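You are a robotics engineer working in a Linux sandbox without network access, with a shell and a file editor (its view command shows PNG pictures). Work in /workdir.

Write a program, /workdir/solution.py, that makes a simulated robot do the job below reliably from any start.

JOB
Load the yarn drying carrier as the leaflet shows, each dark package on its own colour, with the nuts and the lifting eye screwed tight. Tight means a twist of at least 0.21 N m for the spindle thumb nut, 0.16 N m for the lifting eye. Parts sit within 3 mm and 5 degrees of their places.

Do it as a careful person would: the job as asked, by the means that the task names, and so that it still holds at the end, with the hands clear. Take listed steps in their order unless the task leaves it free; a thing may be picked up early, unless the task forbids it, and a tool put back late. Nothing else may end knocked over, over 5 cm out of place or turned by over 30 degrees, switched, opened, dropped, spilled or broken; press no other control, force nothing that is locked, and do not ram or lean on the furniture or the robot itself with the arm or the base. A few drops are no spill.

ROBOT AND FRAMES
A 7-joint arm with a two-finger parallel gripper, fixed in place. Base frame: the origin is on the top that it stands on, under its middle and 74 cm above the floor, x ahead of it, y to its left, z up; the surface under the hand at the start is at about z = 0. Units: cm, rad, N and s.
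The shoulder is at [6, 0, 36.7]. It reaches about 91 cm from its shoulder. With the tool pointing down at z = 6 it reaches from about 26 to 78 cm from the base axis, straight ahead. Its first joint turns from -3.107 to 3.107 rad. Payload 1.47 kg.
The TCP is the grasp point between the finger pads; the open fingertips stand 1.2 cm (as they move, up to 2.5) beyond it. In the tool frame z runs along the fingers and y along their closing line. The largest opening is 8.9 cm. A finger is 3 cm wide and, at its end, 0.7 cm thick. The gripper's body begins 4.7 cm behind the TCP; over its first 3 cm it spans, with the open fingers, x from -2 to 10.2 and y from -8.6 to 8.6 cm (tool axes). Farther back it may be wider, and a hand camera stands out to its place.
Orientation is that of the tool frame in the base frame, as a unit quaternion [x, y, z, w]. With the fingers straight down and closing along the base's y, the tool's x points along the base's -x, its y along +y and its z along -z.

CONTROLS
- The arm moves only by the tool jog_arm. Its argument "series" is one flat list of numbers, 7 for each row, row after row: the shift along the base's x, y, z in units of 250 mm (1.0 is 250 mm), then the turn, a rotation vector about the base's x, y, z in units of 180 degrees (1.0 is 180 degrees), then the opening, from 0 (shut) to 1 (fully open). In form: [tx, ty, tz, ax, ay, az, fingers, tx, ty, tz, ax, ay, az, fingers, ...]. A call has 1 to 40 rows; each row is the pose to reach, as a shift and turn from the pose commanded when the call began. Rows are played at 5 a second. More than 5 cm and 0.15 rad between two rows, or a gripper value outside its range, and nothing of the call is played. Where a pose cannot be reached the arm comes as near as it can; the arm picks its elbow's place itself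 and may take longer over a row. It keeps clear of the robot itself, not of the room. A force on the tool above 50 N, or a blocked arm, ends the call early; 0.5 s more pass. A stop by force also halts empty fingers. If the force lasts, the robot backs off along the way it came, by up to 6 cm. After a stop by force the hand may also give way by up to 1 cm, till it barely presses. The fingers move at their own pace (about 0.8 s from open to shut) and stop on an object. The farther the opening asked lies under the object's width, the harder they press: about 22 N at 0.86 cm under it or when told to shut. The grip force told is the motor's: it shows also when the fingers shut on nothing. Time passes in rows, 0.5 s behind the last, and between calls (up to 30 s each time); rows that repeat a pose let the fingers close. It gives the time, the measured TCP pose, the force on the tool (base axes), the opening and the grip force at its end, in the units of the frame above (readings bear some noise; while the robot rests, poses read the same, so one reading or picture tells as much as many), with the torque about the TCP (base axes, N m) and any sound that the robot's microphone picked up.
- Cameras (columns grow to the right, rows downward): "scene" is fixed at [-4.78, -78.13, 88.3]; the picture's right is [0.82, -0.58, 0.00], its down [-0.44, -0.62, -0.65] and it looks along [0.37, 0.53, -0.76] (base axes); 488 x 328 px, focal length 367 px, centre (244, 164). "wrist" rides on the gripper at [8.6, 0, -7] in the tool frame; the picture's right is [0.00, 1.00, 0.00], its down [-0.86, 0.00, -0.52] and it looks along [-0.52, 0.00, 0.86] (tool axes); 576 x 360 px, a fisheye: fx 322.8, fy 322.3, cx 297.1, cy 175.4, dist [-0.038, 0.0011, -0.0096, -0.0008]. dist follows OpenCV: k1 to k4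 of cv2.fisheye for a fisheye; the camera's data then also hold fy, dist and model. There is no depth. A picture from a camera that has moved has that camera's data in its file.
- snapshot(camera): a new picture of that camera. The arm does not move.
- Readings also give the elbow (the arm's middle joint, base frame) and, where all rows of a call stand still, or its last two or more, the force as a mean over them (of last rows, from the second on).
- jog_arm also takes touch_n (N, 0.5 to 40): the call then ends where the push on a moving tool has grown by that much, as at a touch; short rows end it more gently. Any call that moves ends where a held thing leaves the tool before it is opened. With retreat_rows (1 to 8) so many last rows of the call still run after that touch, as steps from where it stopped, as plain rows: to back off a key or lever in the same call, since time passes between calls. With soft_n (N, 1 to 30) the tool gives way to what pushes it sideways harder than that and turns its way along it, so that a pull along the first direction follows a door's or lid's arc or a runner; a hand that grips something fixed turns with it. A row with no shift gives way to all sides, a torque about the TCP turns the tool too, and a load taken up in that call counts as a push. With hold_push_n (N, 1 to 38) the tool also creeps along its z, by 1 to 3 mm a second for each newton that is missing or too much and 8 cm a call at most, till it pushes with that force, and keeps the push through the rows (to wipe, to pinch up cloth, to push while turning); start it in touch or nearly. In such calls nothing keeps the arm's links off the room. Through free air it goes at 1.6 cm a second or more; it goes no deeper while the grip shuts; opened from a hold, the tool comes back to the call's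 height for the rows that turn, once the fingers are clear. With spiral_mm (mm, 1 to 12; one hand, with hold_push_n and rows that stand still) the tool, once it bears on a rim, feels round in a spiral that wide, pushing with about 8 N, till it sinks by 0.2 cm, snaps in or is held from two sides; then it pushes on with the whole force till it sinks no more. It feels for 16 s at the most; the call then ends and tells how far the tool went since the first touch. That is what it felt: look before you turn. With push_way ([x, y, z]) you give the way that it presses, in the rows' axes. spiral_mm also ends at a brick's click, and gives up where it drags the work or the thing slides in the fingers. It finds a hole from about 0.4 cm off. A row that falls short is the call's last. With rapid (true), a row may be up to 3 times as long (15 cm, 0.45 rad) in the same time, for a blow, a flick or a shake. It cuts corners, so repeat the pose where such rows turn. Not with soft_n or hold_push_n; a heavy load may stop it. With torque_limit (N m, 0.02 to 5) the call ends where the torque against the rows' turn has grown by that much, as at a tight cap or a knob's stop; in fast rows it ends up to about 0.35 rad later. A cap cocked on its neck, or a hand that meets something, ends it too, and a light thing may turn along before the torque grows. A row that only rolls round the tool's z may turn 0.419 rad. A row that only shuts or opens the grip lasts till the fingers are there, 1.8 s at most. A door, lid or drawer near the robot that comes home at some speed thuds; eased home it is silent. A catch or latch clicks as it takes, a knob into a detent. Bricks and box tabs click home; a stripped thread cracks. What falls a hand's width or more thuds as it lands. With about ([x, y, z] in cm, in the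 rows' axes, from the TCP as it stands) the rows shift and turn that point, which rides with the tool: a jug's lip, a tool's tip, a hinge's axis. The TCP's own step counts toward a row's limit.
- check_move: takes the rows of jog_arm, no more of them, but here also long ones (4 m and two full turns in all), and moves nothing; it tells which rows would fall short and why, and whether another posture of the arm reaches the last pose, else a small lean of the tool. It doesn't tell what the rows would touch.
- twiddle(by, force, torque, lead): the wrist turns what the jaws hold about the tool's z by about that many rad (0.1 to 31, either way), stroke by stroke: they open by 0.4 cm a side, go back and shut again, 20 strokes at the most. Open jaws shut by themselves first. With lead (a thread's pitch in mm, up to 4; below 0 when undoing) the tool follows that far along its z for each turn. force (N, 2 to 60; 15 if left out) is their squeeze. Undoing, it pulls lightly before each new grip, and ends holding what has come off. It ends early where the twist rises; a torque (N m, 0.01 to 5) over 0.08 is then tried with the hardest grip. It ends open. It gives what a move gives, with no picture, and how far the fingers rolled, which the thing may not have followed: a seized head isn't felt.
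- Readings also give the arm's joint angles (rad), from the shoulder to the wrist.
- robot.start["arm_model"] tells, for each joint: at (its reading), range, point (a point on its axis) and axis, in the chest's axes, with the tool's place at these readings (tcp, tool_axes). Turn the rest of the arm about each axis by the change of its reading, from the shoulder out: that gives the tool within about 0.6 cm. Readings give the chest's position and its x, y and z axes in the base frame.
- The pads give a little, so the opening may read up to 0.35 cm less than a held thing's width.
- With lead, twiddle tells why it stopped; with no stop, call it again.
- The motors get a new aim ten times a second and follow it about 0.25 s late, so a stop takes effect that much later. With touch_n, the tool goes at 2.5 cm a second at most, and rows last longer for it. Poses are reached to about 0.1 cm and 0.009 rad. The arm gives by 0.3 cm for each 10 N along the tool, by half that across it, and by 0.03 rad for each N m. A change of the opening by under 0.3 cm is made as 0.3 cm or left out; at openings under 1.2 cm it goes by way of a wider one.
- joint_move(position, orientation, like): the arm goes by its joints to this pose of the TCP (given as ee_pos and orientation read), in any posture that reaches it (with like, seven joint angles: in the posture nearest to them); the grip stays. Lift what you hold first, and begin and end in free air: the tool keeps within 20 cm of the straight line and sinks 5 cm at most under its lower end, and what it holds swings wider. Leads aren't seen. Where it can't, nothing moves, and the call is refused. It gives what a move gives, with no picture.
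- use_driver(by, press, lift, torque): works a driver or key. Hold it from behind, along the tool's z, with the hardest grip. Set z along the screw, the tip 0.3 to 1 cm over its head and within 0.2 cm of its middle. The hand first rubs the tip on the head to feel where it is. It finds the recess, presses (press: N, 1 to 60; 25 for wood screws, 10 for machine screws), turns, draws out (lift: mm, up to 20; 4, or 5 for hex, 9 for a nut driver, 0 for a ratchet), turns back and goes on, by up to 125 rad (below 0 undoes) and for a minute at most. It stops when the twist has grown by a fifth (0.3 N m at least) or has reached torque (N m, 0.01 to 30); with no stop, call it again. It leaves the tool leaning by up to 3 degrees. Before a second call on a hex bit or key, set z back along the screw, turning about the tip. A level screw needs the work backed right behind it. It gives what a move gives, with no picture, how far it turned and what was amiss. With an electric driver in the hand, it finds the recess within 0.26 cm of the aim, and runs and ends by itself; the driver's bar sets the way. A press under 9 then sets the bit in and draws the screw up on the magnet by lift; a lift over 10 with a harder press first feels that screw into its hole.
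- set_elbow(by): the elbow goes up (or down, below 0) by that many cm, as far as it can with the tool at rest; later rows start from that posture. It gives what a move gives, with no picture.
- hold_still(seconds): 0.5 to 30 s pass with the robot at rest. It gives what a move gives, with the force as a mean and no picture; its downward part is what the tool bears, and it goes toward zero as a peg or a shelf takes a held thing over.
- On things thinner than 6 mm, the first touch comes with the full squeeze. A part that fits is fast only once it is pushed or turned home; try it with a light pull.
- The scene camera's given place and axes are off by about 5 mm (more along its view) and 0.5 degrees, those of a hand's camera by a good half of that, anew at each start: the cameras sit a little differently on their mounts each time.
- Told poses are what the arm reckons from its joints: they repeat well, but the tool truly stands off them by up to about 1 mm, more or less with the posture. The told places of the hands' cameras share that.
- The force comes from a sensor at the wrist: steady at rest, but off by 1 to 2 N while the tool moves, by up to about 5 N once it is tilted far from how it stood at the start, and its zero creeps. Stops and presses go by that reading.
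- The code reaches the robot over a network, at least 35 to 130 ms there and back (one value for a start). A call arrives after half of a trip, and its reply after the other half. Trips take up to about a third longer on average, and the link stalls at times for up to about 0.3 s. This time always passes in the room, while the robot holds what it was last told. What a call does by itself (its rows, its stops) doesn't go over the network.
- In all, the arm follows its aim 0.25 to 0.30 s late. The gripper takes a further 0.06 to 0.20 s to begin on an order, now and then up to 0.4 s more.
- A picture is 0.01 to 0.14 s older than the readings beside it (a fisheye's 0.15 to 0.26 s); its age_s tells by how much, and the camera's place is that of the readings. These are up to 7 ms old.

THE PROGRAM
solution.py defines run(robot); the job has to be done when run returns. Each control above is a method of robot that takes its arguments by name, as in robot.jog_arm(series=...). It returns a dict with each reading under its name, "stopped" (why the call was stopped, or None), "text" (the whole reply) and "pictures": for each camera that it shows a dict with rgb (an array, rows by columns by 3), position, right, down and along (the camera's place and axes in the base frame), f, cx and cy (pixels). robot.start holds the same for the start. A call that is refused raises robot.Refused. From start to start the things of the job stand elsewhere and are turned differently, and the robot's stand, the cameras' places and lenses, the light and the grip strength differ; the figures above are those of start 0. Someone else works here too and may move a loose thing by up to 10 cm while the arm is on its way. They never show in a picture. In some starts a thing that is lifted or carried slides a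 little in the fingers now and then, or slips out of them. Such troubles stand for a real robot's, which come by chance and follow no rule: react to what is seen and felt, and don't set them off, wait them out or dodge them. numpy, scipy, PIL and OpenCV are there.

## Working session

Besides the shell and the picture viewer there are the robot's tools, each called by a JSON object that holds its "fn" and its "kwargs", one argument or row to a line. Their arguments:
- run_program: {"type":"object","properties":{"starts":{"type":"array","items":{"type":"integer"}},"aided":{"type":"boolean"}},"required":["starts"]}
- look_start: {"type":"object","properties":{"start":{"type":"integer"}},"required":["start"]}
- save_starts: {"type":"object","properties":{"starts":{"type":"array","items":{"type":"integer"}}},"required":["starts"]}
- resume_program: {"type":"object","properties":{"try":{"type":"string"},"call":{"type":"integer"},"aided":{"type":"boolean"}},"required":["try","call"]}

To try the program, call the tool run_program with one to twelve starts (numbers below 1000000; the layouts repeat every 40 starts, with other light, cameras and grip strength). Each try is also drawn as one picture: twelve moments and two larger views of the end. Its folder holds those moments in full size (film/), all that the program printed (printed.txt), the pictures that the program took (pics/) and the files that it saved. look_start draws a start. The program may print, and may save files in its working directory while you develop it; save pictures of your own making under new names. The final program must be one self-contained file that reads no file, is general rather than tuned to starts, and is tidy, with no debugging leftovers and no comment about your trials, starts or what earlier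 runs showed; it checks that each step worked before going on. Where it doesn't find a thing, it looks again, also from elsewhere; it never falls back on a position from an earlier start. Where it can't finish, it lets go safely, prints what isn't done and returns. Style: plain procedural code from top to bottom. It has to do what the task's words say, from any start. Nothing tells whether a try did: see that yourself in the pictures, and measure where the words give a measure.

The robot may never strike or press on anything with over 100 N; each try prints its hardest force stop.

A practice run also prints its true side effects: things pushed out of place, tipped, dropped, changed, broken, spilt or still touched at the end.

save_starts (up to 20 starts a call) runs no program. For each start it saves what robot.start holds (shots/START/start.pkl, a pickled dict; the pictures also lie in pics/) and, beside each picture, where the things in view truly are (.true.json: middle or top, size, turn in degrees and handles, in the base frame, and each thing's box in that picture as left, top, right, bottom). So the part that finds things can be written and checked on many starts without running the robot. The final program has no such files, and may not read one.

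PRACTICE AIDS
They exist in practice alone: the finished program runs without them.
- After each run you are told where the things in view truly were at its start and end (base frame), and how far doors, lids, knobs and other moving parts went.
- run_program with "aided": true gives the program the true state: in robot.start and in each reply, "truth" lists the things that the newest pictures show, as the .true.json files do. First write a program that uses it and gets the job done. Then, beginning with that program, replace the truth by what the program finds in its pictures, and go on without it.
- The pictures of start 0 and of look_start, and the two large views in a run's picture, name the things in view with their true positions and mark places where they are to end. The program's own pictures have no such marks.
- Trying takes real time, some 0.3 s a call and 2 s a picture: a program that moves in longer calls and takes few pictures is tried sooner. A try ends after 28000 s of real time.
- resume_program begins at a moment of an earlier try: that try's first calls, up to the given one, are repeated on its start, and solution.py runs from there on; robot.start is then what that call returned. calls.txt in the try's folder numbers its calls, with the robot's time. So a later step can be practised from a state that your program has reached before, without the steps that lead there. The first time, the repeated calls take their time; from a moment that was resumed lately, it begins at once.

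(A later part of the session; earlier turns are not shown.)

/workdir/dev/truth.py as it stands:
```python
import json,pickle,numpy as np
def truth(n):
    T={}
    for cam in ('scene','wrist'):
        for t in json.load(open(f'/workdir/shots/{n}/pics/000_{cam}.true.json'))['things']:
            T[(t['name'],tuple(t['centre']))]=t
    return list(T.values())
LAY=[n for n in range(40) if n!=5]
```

```bash
cd /workdir; ls; wc -l dev/k*.py dev/e*.py dev/dbg.py dev/vt.py; cat build.sh; cat dev/k0.py dev/k1.py
```

```text
__pycache__
build.sh
dev
pics
runs
shots
solution.py
start0
    7 dev/k0.py
  206 dev/k1.py
  274 dev/k2.py
   80 dev/k2b.py
   95 dev/k3.py
  148 dev/k4.py
  288 dev/k5.py
  113 dev/k6.py
   19 dev/kin.py
   19 dev/e1.py
   18 dev/e2.py
   40 dev/e3.py
   69 dev/dbg.py
   52 dev/vt.py
 1428 total
#!/bin/sh
cd /workdir/dev; cat k0.py k1.py k2.py k2b.py k3.py k4.py k5.py k6.py "$@" > ../solution.py; python3 -m py_compile ../solution.py && wc -l ../solution.py
"""Load the yarn drying carrier. Lengths are in cm and angles in rad, in the base frame."""
import cv2
import numpy as np
from scipy.optimize import least_squares
from scipy.spatial.transform import Rotation

UP = np.array([0.0, 0.0, 1.0])

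# ---------------------------------------------------------------- the arm's shape

SHOULDER = np.array([6.0, 0.0, 36.7])
LIMITS = np.array([[-3.054, 3.054], [-2.025, 2.059], [-3.054, 3.054], [-0.052, 3.159],
                   [-3.054, 3.054], [-1.658, 3.107], [-3.054, 3.054]])
# Balls that fill the links: link, x, y, z, radius.
ARM_BALLS = np.array([
    [0, 0, 0, 0, 6.5], [0, 0, 4, 0, 6.0],
    [1, 0, 8, 0, 5.2], [1, 0, 7.5, 6, 5.2], [1, 0, 4, 11, 5.2], [1, 0, 0, 16, 4.6],
    [2, 0, 0, -7, 4.5], [2, 4, -1.5, -1, 4.8],
    [3, 0, -6.5, 0, 4.5], [3, -4, -6, 4, 4.3], [3, -7.75, -3, 9, 4.2], [3, -7.75, 0, 15, 4.0],
    [4, 0, 0, -14, 3.9], [4, 0, -1.5, -9.5, 3.8], [4, 0, -3, -5, 3.6], [4, 0, -3, 0, 3.8],
    [5, 0, 2, 0, 4.0], [5, -4, 1.5, 0, 4.0], [5, -7.6, 0, 0, 4.2], [5, -7.6, 0, 4.5, 4.0]])
# Balls that fill the gripper's body and the camera, in the tool frame: x, y, z, radius.
HAND_BALLS = np.array([
    [0, 0, -16.5, 4.0], [0, 1.8, -13, 3.7], [0, -1.8, -13, 3.7], [0, 2.2, -10, 3.3], [0, -2.2, -10, 3.3],
    [0, 0, -7.3, 2.7], [0, 2.8, -7.3, 2.7], [0, -2.8, -7.3, 2.7], [-4.4, 0, -10, 2.3],
    [4.2, 0, -12, 1.3], [6.6, 0, -10.2, 1.2], [9.3, 0, -8.1, 1.9]])
STAND_LOW, STAND_HIGH = np.array([-13.5, -13.5, 0.0]), np.array([13.5, 22.0, 9.7])
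# Upright posts: x, y, radius, top.
ROBOT_POSTS = np.array([[6, 0, 6.2, 34], [6, 0, 7.6, 12], [-10.5, 15.5, 5.5, 150]])


def rz(a):
    c, s, o = np.cos(a), np.sin(a), np.zeros(np.shape(a))
    return np.stack([c, -s, o, s, c, o, o, o, o + 1], -1).reshape(o.shape + (3, 3))


def ry(a):
    c, s, o = np.cos(a), np.sin(a), np.zeros(np.shape(a))
    return np.stack([c, o, s, o, o + 1, o, -s, o, c], -1).reshape(o.shape + (3, 3))


def wrap(a):
    return (a + np.pi) % (2 * np.pi) - np.pi


def length(v):
    return np.linalg.norm(v, axis=-1)


def unit(v):
    return v / (length(v)[..., None] + 1e-12)


def placed(balls, place, turn):
    return np.column_stack([place + balls[:, :3] @ turn.T, balls[:, 3]])


def pointing_down(yaw, tilt=0.0):
    """Tool axes with the camera toward yaw; a tilt above 0 raises the camera's side."""
    return rz(yaw + np.pi) @ ry(np.pi + tilt)


def finger_reach(width):
    """How far the fingertips stand beyond the TCP at an opening."""
    return np.sqrt(5.5 ** 2 - (width / 2 - 0.95) ** 2) - 3.04


def frames(q):
    """The axes and origins of the seven links, the TCP and the tool's axes at joint angles q."""
    axes = [rz(q[..., 0])]
    for i in range(1, 7):
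        axes.append(axes[-1] @ (ry if i % 2 else rz)(q[..., i]))
    upper = SHOULDER + axes[1] @ [0, 0, 29.3]
    elbow = upper + axes[2] @ [5.25, 0, 0]
    wrist = elbow + axes[3] @ [-7.75, 0, 34.25]
    flange = wrist + axes[5] @ [-7.6, 0, 9.7]
    shoulder = np.broadcast_to(SHOULDER, wrist.shape)
    origins = [shoulder, shoulder, upper, elbow, wrist, wrist, flange]
    return np.stack(axes, -3), np.stack(origins, -2), flange + axes[6] @ [0, 0, 15.0], axes[6] * [-1, -1, 1]


def postures(places, turns, step=0.2):
    """Joint angles for each of the tool poses, over the last joint's range, and the pose that each belongs to."""
    last = np.arange(-2.9, 2.91, step)
    index, q7 = np.repeat(np.arange(len(places)), len(last)), np.tile(last, len(places))
    link6 = (turns[index] * [-1, -1, 1]) @ rz(-q7)
    wrist = places[index] - 15.0 * turns[index, :, 2] - link6 @ [-7.6, 0, 9.7] - SHOULDER
    a, b = np.hypot(5.25, 29.3), np.hypot(7.75, 34.25)
    bend = (length(wrist) ** 2 - a * a - b * b) / (2 * a * b)
    q4 = np.arccos(np.clip(bend, -1, 1)) + np.arctan2(5.25, 29.3) + np.arctan2(7.75, 34.25)
    in4 = [-7.75, 0, 34.25] + np.einsum("nji,j->ni", ry(q4), [5.25, 0, 29.3])
    in6 = np.einsum("nji,nj->ni", link6, wrist)
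    lean = in4[:, 2] / np.hypot(in6[:, 0], in6[:, 2])
    found = []
    for side in (1, -1):
        q6 = side * np.arccos(np.clip(lean, -1, 1)) - np.arctan2(in6[:, 0], in6[:, 2])
        in5 = np.einsum("nij,nj->ni", ry(q6), in6)
        q5 = np.arctan2(in4[:, 1], in4[:, 0]) - np.arctan2(in5[:, 1], in5[:, 0])
        link3 = link6 @ ry(-q6) @ rz(-q5) @ ry(-q4)
        for sign in (1, -1):
            q1 = np.arctan2(sign * link3[:, 1, 2], sign * link3[:, 0, 2])
            q2 = sign * np.arccos(np.clip(link3[:, 2, 2], -1, 1))
            q3 = np.arctan2(sign * link3[:, 2, 1], -sign * link3[:, 2, 0])
            found.append(np.stack([q1, q2, q3, q4, wrap(q5), wrap(q6), q7], 1))
    q = np.concatenate(found)
    good = np.tile((abs(bend) < 0.985) & (abs(lean) < 1), 4) & (joint_room(q) > 0.05)
    return q[good], np.tile(index, 4)[good]


def joint_room(q):
    return np.minimum(q - LIMITS[:, 0], LIMITS[:, 1] - q).min(-1)


def follow(q, places, turns):
    """The postures that jogging leads to from q over a short way: the joints move as little as they can."""
    for _ in range(3):
        axes, origins, tcp, tool = frames(q)
        hinges = np.stack([axes[:, i, :, 2 - i % 2] for i in range(7)], 1)
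        jac = np.concatenate([np.cross(hinges, tcp[:, None] - origins) / 100, hinges], 2)
        miss = np.concatenate([(places - tcp) / 100, np.cross(tool, turns, axis=1).sum(2) / 2], 1)
        gram = jac.transpose(0, 2, 1) @ jac + 1e-5 * np.eye(6)
        q = q + (jac @ np.linalg.solve(gram, miss[..., None]))[..., 0]
    return q


def finger_balls(width):
    tip, half = finger_reach(width), width / 2
    side = [[x, half + 0.3, tip - 0.55, 0.55] for x in (-1.05, 0, 1.05)]
    side += [[x, half + 0.6, tip - z, 0.95] for x in (-0.75, 0.75) for z in (2.0, 3.5)]
    side += [[0, half + 2.4, tip - 5.0, 1.3], [0, half + 3.7, tip - 6.9, 1.4]]
    return np.concatenate([side, np.array(side) * [1, -1, 1, 1]])


def post_gaps(centres, radii, posts):
    """The least gap between balls and upright posts, for each posture."""
    side = np.hypot(centres[..., 0, None] - posts[:, 0], centres[..., 1, None] - posts[:, 1]) - posts[:, 2]
    over = centres[..., 2, None] - posts[:, 3]
    gap = np.hypot(np.maximum(side, 0), np.maximum(over, 0)) + np.minimum(np.maximum(side, over), 0)
    return (gap.min(2) - radii).min(1)


def ball_gaps(centres, radii, one, other):
    return (length(centres[:, one, None] - centres[:, None, other]) - radii[one, None] - radii[other]).min((1, 2))


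def clearances(q, width, posts, load=()):
    """For each posture the gap that the robot keeps to itself, and the gap to the table and the posts on it."""
    axes, origins, tcp, tool = frames(q)
    link = ARM_BALLS[:, 0].astype(int)
    hand = np.concatenate([HAND_BALLS, finger_balls(width), np.reshape(load, (-1, 4))])
    centres = np.concatenate([origins[:, link] + np.einsum("nkij,kj->nki", axes[:, link], ARM_BALLS[:, 1:4]),
                              tcp[:, None] + hand[:, :3] @ tool.transpose(0, 2, 1)], 1)
    radii = np.concatenate([ARM_BALLS[:, 4], hand[:, 3]])
    link = np.concatenate([link, np.full(len(HAND_BALLS), 6), np.full(len(hand) - len(HAND_BALLS), 7)])
    moving = link >= 2
    beside = length(np.maximum(np.maximum(STAND_LOW - centres, centres - STAND_HIGH), 0)) - radii
    own = np.min([beside.min(1), post_gaps(centres[:, moving], radii[moving], ROBOT_POSTS),
                  post_gaps(centres[:, link == 1], radii[link == 1], ROBOT_POSTS[2:]),
                  ball_gaps(centres, radii, link >= 4, link <= 1),
                  ball_gaps(centres, radii, link >= 6, (link == 2) | (link == 3))], 0)
    floor = (centres[..., 2] - radii)[:, link < 7].min(1) - 1.3
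    return own, np.minimum(floor, post_gaps(centres[:, moving], radii[moving], posts))


def strain(q, width, posts, load=()):
    """A cost for each posture: 0 with room on all sides, over 100 where it is not to be used."""
    own, room = clearances(q, width, posts, load)
    joints = joint_room(q)
    cost = np.maximum(2.5 - own, 0) + 1.5 * np.maximum(2.0 - room, 0) + 6 * np.maximum(0.3 - joints, 0)
    return cost + 100 * ((own < 0.4) | (room < 0.15) | (joints < 0.06))


def sweep(q, places, turns, width, posts, load=()):
    """Jog each posture through rows of poses; gives the last postures and the worst cost on the way."""
    worst = np.zeros(len(q))
    for place, turn in zip(places, turns):
        moved = follow(q, place, turn)
        jerk = abs(moved - q).max(1)
        worst = np.maximum(worst, strain(moved, width, posts, load) + 100 * (jerk > 0.6) + 5 * np.maximum(jerk - 0.3, 0))
        q = moved
    return q, worst


def gate(places, height):
    """Where the way to a place leaves the travelling height: above it, but within easy reach."""
    out = places[..., :2] - SHOULDER[:2]
    spot = SHOULDER[:2] + unit(out) * np.clip(length(out), 25, 58)[..., None]
    return np.concatenate([spot, np.full(spot.shape[:-1] + (1,), float(height))], -1)


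def approaches(now, places, turns, costs, width, posts, load=(), rise=8.0, back=0.0, height=34.0):
    """Ways to one of the tool poses from a gate, the best first. Each passes a pose over it, from where the hand looks."""
    q, index = postures(places, turns)
    if not len(q):
        return []
    habit = costs[index] + 0.25 * abs(q - now).max(1) + 0.25 * abs(q[:, 2]) + 0.1 * abs(q[:, 4])
    likely = np.argsort(habit)[:6000]
    q, index, habit = q[likely], index[likely], habit[likely]
    final = strain(q, width, posts)
    order = np.argsort(habit + final)
    order = order[final[order] < 100]
    order = np.concatenate([order[:60], order[60::max(1, len(order) // 120)]])
    if not len(order):
        return []
    q, index, habit, final = q[order], index[order], habit[order], final[order]
    over = places[index] + rise * UP - back * unit(turns[index, :, 0] * [1, 1, 0])
    top = gate(over, max(height, over[:, 2].max()))
    way = [places[index] + s * (over - places[index]) for s in np.linspace(0, 1, int(rise / 3) + 2)[1:]]
    way += [over + s * (top - over) for s in np.linspace(0, 1, int(length(top - over).max() / 3.5) + 2)[1:]]
    high, worst = sweep(q, way, [turns[index]] * len(way), width, posts, load)
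    cost = habit + (final + worst) / 2
    return [dict(place=places[index[i]], turn=turns[index[i]], over=over[i], gate=top[i], q=q[i], high=high[i],
                 cost=cost[i], index=index[i]) for i in np.argsort(cost) if worst[i] < 100]
```

```bash
cd /workdir; cat dev/k3.py dev/k5.py
```

```text
# ---------------------------------------------------------------- moving

NOW = {}  # the latest readings, the opening last asked for, and the correction of the hand camera


def note(reply):
    NOW.update(place=np.array(reply["ee_pos"]), turn=Rotation.from_quat(reply["orientation"]).as_matrix(),
               q=np.array(reply["joint angles"]), width=reply["width"], force=np.array(reply["wrist_force"]))
    return reply


def rows_through(stops, width, stride):
    """Rows that lead from the present pose through the stops, each a place and the tool's axes."""
    rows, place, turn = [], NOW["place"], NOW["turn"]
    for next_place, next_turn in stops:
        swing = Rotation.from_matrix(next_turn @ turn.T).as_rotvec()
        count = int(max(length(next_place - place) / stride, length(swing) / 0.13)) + 1
        for s in np.arange(1, count + 1) / count:
            turned = Rotation.from_rotvec(s * swing) * Rotation.from_matrix(turn @ NOW["turn"].T)
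            rows += [*(place + s * (next_place - place) - NOW["place"]) / 25, *turned.as_rotvec() / np.pi, width / 8.9]
        place, turn = next_place, next_turn
    return [float(x) for x in rows]


def in_reach(robot, stops):
    return "fall short" not in robot.check_move(series=rows_through(stops, NOW["opening"], 4.0))["text"]


def jog(robot, stops, width=None, stride=4.0, **options):
    """Move through the stops; tells whether the last one was reached without a stop."""
    NOW["opening"] = NOW["opening"] if width is None else min(width, 8.9)
    reply = note(robot.jog_arm(series=rows_through(stops, NOW["opening"], stride), **options))
    return not reply["stopped"] and length(NOW["place"] - stops[-1][0]) < 0.5


def set_fingers(robot, width):
    NOW["opening"] = min(width, 8.9)
    note(robot.jog_arm(series=[0.0] * 6 + [float(NOW["opening"] / 8.9)]))


def line_costs(starts, goals, posts, load):
    """The worst cost on straight joint-space lines; a tool that sinks or swings wide is ruled out too."""
    s = np.linspace(0, 1, 17)[1:-1, None, None]
    q = starts + s * (goals - starts)
    a, b, tcp = frames(starts)[2], frames(goals)[2], frames(q)[2]
    astray = (tcp[..., 2] < np.minimum(a[:, 2], b[:, 2]) - 4) | (length(tcp - a - s * (b - a)) > 19)
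    return (strain(q.reshape(-1, 7), NOW["width"], posts, load).reshape(astray.shape) + 100 * astray).max(0)


def swing_to(robot, q):
    _, _, place, turn = frames(q)
    try:
        reply = note(robot.joint_move(position=place.tolist(), like=q.tolist(),
                                      orientation=Rotation.from_matrix(turn).as_quat().tolist()))
    except robot.Refused:
        return False
    return not reply["stopped"] and length(NOW["place"] - place) < 1.0


def travel(robot, goal, posts, load=()):
    """Go by the joints to a posture at travelling height, straight or by way of a posture in between."""
    if line_costs(NOW["q"][None], goal[None], posts, load)[0] < 100 and swing_to(robot, goal):
        return True
    spread = np.random.default_rng(0).normal(size=(150, 7)) * [0.5, 0.35, 0.5, 0.4, 0.5, 0.4, 0.5]
    vias = (NOW["q"] + goal) / 2 + [0, 0, 0, -0.3, 0, 0, 0] + spread
    low = min(NOW["place"][2], frames(goal)[2][2])
    vias = vias[(strain(vias, NOW["width"], posts, load) < 1) & (frames(vias)[2][:, 2] > low)]
    if not len(vias):
        return False
    here, there = np.tile(NOW["q"], (len(vias), 1)), np.tile(goal, (len(vias), 1))
    cost = line_costs(here, vias, posts, load) + line_costs(vias, there, posts, load)
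    cost += abs(vias - here).max(1) + abs(vias - there).max(1)
    return any(swing_to(robot, vias[i]) and swing_to(robot, goal) for i in np.argsort(cost)[:3] if cost[i] < 100)


def snap(robot):
    """A picture from the hand at rest, with the balls that hide things in it."""
    note(robot.hold_still(seconds=0.5))
    pic = robot.snapshot(camera="wrist")["pictures"]["wrist"]
    pic = dict(pic, **{key: np.array(pic[key], float) for key in ("position", "right", "down", "along")})
    return dict(pic, hiders=placed(finger_balls(NOW["width"]) + [0, 0, 0, 0.2], NOW["place"], NOW["turn"]))


def view(robot, target, side, posts):
    """Bring the hand camera high over a spot of the table, looking straight down; side picks the way round."""
    out = np.subtract(target[:2], SHOULDER[:2])
    yaws = np.arctan2(out[1], out[0]) + side * np.array([1.2, 1.5, 0.9, 2.0, 0.4])
    turns = pointing_down(yaws, 0.545)
    spots = [*(SHOULDER[:2] + unit(out) * np.clip(length(out), 30, 62)), 45] - rz(yaws) @ [6, 0, 0]
    q, index = postures(spots - turns @ [8.6, 0, -7], turns, 0.1)
    if not len(q):
        return False
    cost = strain(q, NOW["width"], posts) + 0.5 * index + 0.2 * abs(q - NOW["q"]).max(1) + 0.5 * abs(q[:, 2])
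    return any(travel(robot, q[i], posts) for i in np.argsort(cost)[:12:4] if cost[i] < 100)


# ---------------------------------------------------------------- taking and placing

HELD = {}  # the part in the fingers, with its place and axes in the tool frame
LEANS = np.array([0, 0.2, -0.2, 0.4, -0.4, 0.6, -0.6])


def load_balls():
    return balls_of(HELD) if HELD else ()


def held_pose():
    return NOW["place"] + NOW["turn"] @ HELD["place"], NOW["turn"] @ HELD["turn"]


def still_holding():
    return abs(NOW["width"] - HELD["width"]) < 0.4


def rise(robot, height=34.0):
    """Go straight up out of the things on the table, and on to the nearest gate."""
    clear = np.array([*NOW["place"][:2], max(NOW["place"][2], min(NOW["place"][2] + 8, height))])
    return jog(robot, [(clear, NOW["turn"]), (gate(clear, max(height, clear[2])), NOW["turn"])])


def go_to_gate(robot, ways, posts):
    """Travel to the gate of the first of the ways that the arm can follow to its end."""
    for way in ways[:1] + ways[4:40:8]:
        if travel(robot, way["high"], posts, load_balls()) and in_reach(robot, [(way[key], way["turn"]) for key in ("over", "place")]):
            return way
        if HELD and not still_holding():
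            break
    return None


def settle(robot, place, turn):
    """Move to a pose, and once more if the arm stops short of it."""
    reached = jog(robot, [(place, turn)], stride=2.0)
    if reached and length((NOW["place"] - place)[:2]) > 0.05:
        reached = jog(robot, [(place, turn)])
    return reached


def level(axis):
    """The least turn that takes the upright to an axis."""
    return Rotation.align_vectors([axis], [UP])[0].as_matrix()


def grip_places(part, turns):
    """Where the TCP takes a part, for each way of holding the hand."""
    shape, axis = SHAPES[part["kind"]], part["turn"][:, 2]
    height = {"package": 4.3, "nut": 1.15}.get(part["kind"], 0.6)
    sideways, down = abs(turns[:, :, 0] @ axis), -turns[:, :, 2] @ axis
    bite = np.clip((height - 0.2 - 1.5 * sideways) / down, -0.2, 1.0)
    return part["place"] + height * axis - (finger_reach(2 * shape["radius"]) - bite)[:, None] * turns[:, :, 2]


def recheck(pic, part):
    """Fit a part anew to a fresh picture; tells whether it is still there."""
    shape, pic = SHAPES[part["kind"]], masked(pic, stack_balls())
    if in_sight(pic, around(middle(part), shape["radius"])).mean() < 0.8:
        return True
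    edges, lean = shifted(shape["edges"], -shape["height"] / 2 * UP), 0.15 * (part["kind"] != "nut")
    fits = [fit([pic], edges, middle(part), part["turn"], [0.5, 0.5, 0.03, give, give, 0], (6, 3, 2, 1.2)) for give in (0, lean)]
    centre, turn, quality = fits[int(fits[1][2] > fits[0][2] + 0.12)]
    if quality < 0.42 or recognise(pic, part["kind"], centre + shape["height"] / 2 * turn[:, 2]) != part["name"]:
        return False
    part.update(place=centre - shape["height"] / 2 * turn[:, 2], turn=level(turn[:, 2]))
    return True


def feel_to(robot, goal, force, stride=0.4):
    """Move the TCP to a place by touch; a stop with nothing pushing on the tool is passed over."""
    turn, before = NOW["turn"], NOW["force"]
    for extra in (0, 1.5, 3):
        if jog(robot, [(goal, turn)], stride=stride, touch_n=force + extra):
            return True
        if (before - NOW["force"]) @ unit(goal - NOW["place"]) > 0.6 * force or (HELD and not still_holding()):
            break
    return False


def reach_down(robot, goal, turn):
    """Come down on a grip, the last bit by touch; tells whether nothing was in the way."""
    if not jog(robot, [(goal + 5.0 * UP, turn), (goal + 3.0 * UP, turn)], stride=2.5):
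        return False
    return feel_to(robot, goal, 5) or (NOW["place"][2] < goal[2] + 0.35 and jog(robot, [(NOW["place"] + 0.2 * UP, turn)]))


def shut_on(robot, part, width):
    """Shut the fingers; if they hold something of that width, the part becomes the held one."""
    set_fingers(robot, 0.0)
    if abs(NOW["width"] - width) > 0.45:
        return False
    PARTS[:] = [other for other in PARTS if other is not part]
    HELD.update(part, width=NOW["width"], turn=NOW["turn"].T @ part["turn"],
                place=NOW["turn"].T @ (part["place"] - NOW["place"]) * [1, 0, 1])
    return True


def take(robot, part):
    """Take a round part by its rim and lift it; tells whether it is in the fingers."""
    width = 2 * SHAPES[part["kind"]]["radius"]
    yaw, lean = (g.ravel() for g in np.meshgrid(np.arange(len(YAWS)), LEANS))
    costs = 6 * abs(lean) + 12 * part["clutter"][yaw]
    for _ in range(3):
        posts, turns = obstacles(but_part=part), part["turn"] @ pointing_down(YAWS[yaw], lean)
        load = [[0, 0, 2.6, width / 2]]
        way = go_to_gate(robot, approaches(NOW["q"], grip_places(part, turns), turns, costs, width + 1.3, posts, load), posts)
        if way is None:
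            return False
        turn = way["turn"]
        if not (recheck(snap(robot), part) and jog(robot, [(way["over"], turn)], width + 1.3) and recheck(snap(robot), part)):
            return False
        if reach_down(robot, grip_places(part, turn[None])[0], turn) and shut_on(robot, part, width):
            jog(robot, [(NOW["place"] + 2.0 * UP, turn)], stride=0.7)
            return still_holding() and jog(robot, [(way["over"], turn), (way["gate"], turn)]) and still_holding()
        set_fingers(robot, width + 1.3)
        rise(robot)
        costs = costs + 4 * np.cos(YAWS[yaw] - YAWS[yaw[way["index"]]]) ** 8
    return False


def from_tool(pic):
    """The picture with its camera given in the tool frame. The fingers hide nothing that lies between them."""
    axes = {key: pic[key] @ NOW["turn"] for key in ("right", "down", "along")}
    return dict(pic, **axes, position=(pic["position"] - NOW["place"]) @ NOW["turn"], hiders=np.zeros((0, 4)))


def measure_held(pic):
    """See how the part sits in the fingers now."""
    shape, axis = SHAPES[HELD["kind"]], HELD["turn"][:, 2]
    angle, pivot = np.arctan2(axis[0], axis[2]), shape["height"] - (1.5 if HELD["kind"] == "package" else 0.6)
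    grip, edges = HELD["place"] + pivot * axis, shifted(shape["edges"], -pivot * UP)
    fits = [fit([from_tool(pic)], edges, grip + [0, 0, slid], ry(angle + swung), [0.3, 0.2, 0.3, 0, give, 0], (8, 5, 3, 1.5))
            for slid, swung, give in [(0, 0, 0)] + [(slid, swung, 0.1) for slid in (0, 0.5, 1) for swung in (0, 0.25, -0.25)]]
    moved = max(fits[1:], key=lambda f: f[2])
    place, turn, quality = moved if moved[2] > fits[0][2] + 0.08 else fits[0]
    if quality > 0.35:
        HELD.update(place=place - pivot * turn[:, 2], turn=turn)
    return quality > 0.35


def holding_upright(spot):
    """The tool pose nearest to the present one that holds the part upright at a spot."""
    turn = level(held_pose()[1][:, 2]).T @ NOW["turn"]
    return spot - turn @ HELD["place"], turn


def aim(pic, index):
    """Fit the carrier to a close picture, then the top of one spindle; gives that spindle's place or None."""
    pic = masked(masked(pic, stack_balls()), placed(load_balls(), NOW["place"], NOW["turn"]) if HELD else ())
    place, turn, quality = fit_carrier([pic], CARRIER["place"], CARRIER["turn"])
    if quality < 0.4:
        return None
    CARRIER.update(place=place, turn=turn)
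    return fit([pic], spindle_edges(index), spindle(index), np.eye(3), [0.1, 0.1, 0, 0, 0, 0], (3, 2, 1.5))[0]


def hover(robot, index, foot):
    """Bring the held part upright over a spindle's tip, by sight; tells whether it got there."""
    posts, angle = obstacles(but_spindle=index), np.arctan2(HELD["turn"][0, 2], HELD["turn"][2, 2])
    turns = rz(YAWS) @ ry(angle).T
    places = spindle(index, foot) - turns @ HELD["place"]
    way = go_to_gate(robot, approaches(NOW["q"], places, turns, 0 * YAWS, HELD["width"] + 1.3, posts,
                                       rise=TIP_Z + 2 - foot, back=3.5), obstacles())
    if way is None or not jog(robot, [(way["over"], way["turn"])]):
        return False
    for _ in range(3):
        pic = snap(robot)
        target = aim(pic, index) if still_holding() and measure_held(pic) else None
        if target is None:
            return False
        if held_pose()[1][2, 2] > np.cos(0.05):
            return settle(robot, *holding_upright(target + (TIP_Z + 0.7) * UP))
        jog(robot, [holding_upright(np.array([*held_pose()[0][:2], TIP_Z + 2]))])
    return False


def seated(robot, index, name):
    """Look whether the newest part of a stack is down in its place."""
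    turn, shape = NOW["turn"], SHAPES[STACKS[index][-1]]
    up = np.array([*NOW["place"][:2], max(NOW["place"][2] + 4, 23)])
    jog(robot, [(up, turn), (up + UP - 3.5 * unit(turn[:, 0] * [1, 1, 0]), turn)])
    pic, foot = snap(robot), spindle(index, stack_top(STACKS[index][:-1]))
    if STACKS[index][-1] != "nut":
        pic = masked(pic, [[*spindle(index, z), 0.8] for z in np.arange(stack_top(STACKS[index]) + 1.5, TIP_Z, 0.8)])
    place, _, quality = fit([pic], shape["edges"], foot, np.eye(3), [0.15, 0.15, 0.3, 0, 0, 0], (5, 3, 2, 1.5))
    return quality > 0.4 and abs(place[2] - foot[2]) < 0.45 and recognise(pic, STACKS[index][-1], place + shape["height"] * UP) == name


def slip_on(robot, index):
    """Slide the held part down a spindle as far as the hand can follow, and let go; tells whether it is in its place."""
    kind, name, seat = HELD["kind"], HELD["name"], stack_top(STACKS[index])
    foot = max(seat + 0.15, 14.0 - (held_pose()[1].T @ (NOW["place"] - held_pose()[0]))[2])
    if not hover(robot, index, foot):
        return False
    goal = NOW["place"] + (foot - held_pose()[0][2]) * UP
    goal[2] = max(goal[2], 14.0)
    if not feel_to(robot, goal, 7, 0.5) and held_pose()[0][2] > max(foot + 0.4, 15.8):
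        note(robot.jog_arm(series=[0.0] * 35, hold_push_n=5, spiral_mm=4, push_way=[0, 0, -1]))
        feel_to(robot, np.array([*NOW["place"][:2], goal[2]]), 10, 0.5)
        if still_holding() and held_pose()[0][2] > max(foot + 0.4, 16.6):
            return False
    set_fingers(robot, HELD["width"] + 1.3)
    HELD.clear()
    STACKS[index].append(kind)
    if not seated(robot, index, name):
        STACKS[index].pop()
        return False
    return rise(robot)


# ---------------------------------------------------------------- screwing

PITCH = 0.125


def roll_room(way, posts, width):
    """How far the hand can roll about the upright from here; way is 1 for tightening and -1 for undoing."""
    q = NOW["q"][None]
    for angle in np.arange(0.15, 6, 0.15):
        q = follow(q, NOW["place"][None], (rz(-way * angle) @ NOW["turn"])[None])
        if joint_room(q)[0] < 0.2 or min(clearances(q, width, posts))[0] < 0.8:
            return angle - 0.15
    return 5.85


def roll(robot, angle, pivot, sink=0.0, step=0.4, **options):
    """Roll the hand about the upright through a pivot, clockwise from above; gives how far it rolled and whether it was stopped."""
    before, count = NOW["q"].copy(), int(abs(angle) / step) + 1
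    rows = []
    for s in np.arange(1, count + 1) / count:
        shift = (rz(-s * angle) - np.eye(3)) @ (NOW["place"] - pivot) - s * sink * UP
        rows += [*shift / 25, 0, 0, -s * angle / np.pi, NOW["opening"] / 8.9]
    turn = NOW["turn"]
    reply = note(robot.jog_arm(series=[float(x) for x in rows], **options))
    rolled = -Rotation.from_matrix(NOW["turn"] @ turn.T).as_rotvec()[2]
    guess = NOW["q"][6] - before[6] if reply["stopped"] else angle
    return guess + wrap(rolled - guess), bool(reply["stopped"])


def run_down(robot, index):
    """Screw a nut down stroke by stroke and tighten it; tells whether it ended tight."""
    posts, turned = obstacles(but_spindle=index), 0.0
    for _ in range(30):
        set_fingers(robot, 4.3)
        roll(robot, -roll_room(-1, posts, 4.3), NOW["place"])
        set_fingers(robot, 0.0)
        stroke = roll_room(1, posts, 4.3)
        if abs(NOW["width"] - 3.0) > 0.4 or stroke < 0.6:
            return False
        rolled, stopped = roll(robot, stroke, NOW["place"], stroke * PITCH / (2 * np.pi), torque_limit=0.15)
        turned += rolled
        if stopped or turned > 48:
            set_fingers(robot, 4.3)
            roll(robot, -roll_room(-1, posts, 4.3) / 2, NOW["place"])
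            reply = note(robot.twiddle(by=1.5, torque=0.35, lead=10 * PITCH))
            if "rose to the torque" in reply["text"]:
                return True
            if turned > 60:
                break
    return False


def screw_on(robot, index):
    """Set the held nut on a spindle and screw it tight; tells whether it is in its place."""
    if not hover(robot, index, stack_top(STACKS[index])):
        return False
    feel_to(robot, NOW["place"] - 1.3 * UP, 3, 0.2)
    note(robot.jog_arm(series=[0.0] * 35, hold_push_n=5, spiral_mm=3, push_way=[0, 0, -1]))
    if not still_holding() or held_pose()[0][2] > TIP_Z - 0.3:
        return False
    centre, leaning = held_pose()[0], NOW["turn"][2, 2] > -np.cos(0.03)
    set_fingers(robot, 4.3)
    HELD.clear()
    STACKS[index].append("nut")
    if leaning:
        rise(robot)
        posts, turns = obstacles(but_spindle=index), pointing_down(YAWS)
        places = grip_places(dict(kind="nut", place=centre, turn=np.eye(3)), turns)
        way = go_to_gate(robot, approaches(NOW["q"], places, turns, 0 * YAWS, 4.3, posts), obstacles())
        if way is None or not reach_down(robot, way["place"], way["turn"]):
            return False
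    tight = run_down(robot, index)
    set_fingers(robot, 4.3)
    return seated(robot, index, "nut") and tight and rise(robot)
```

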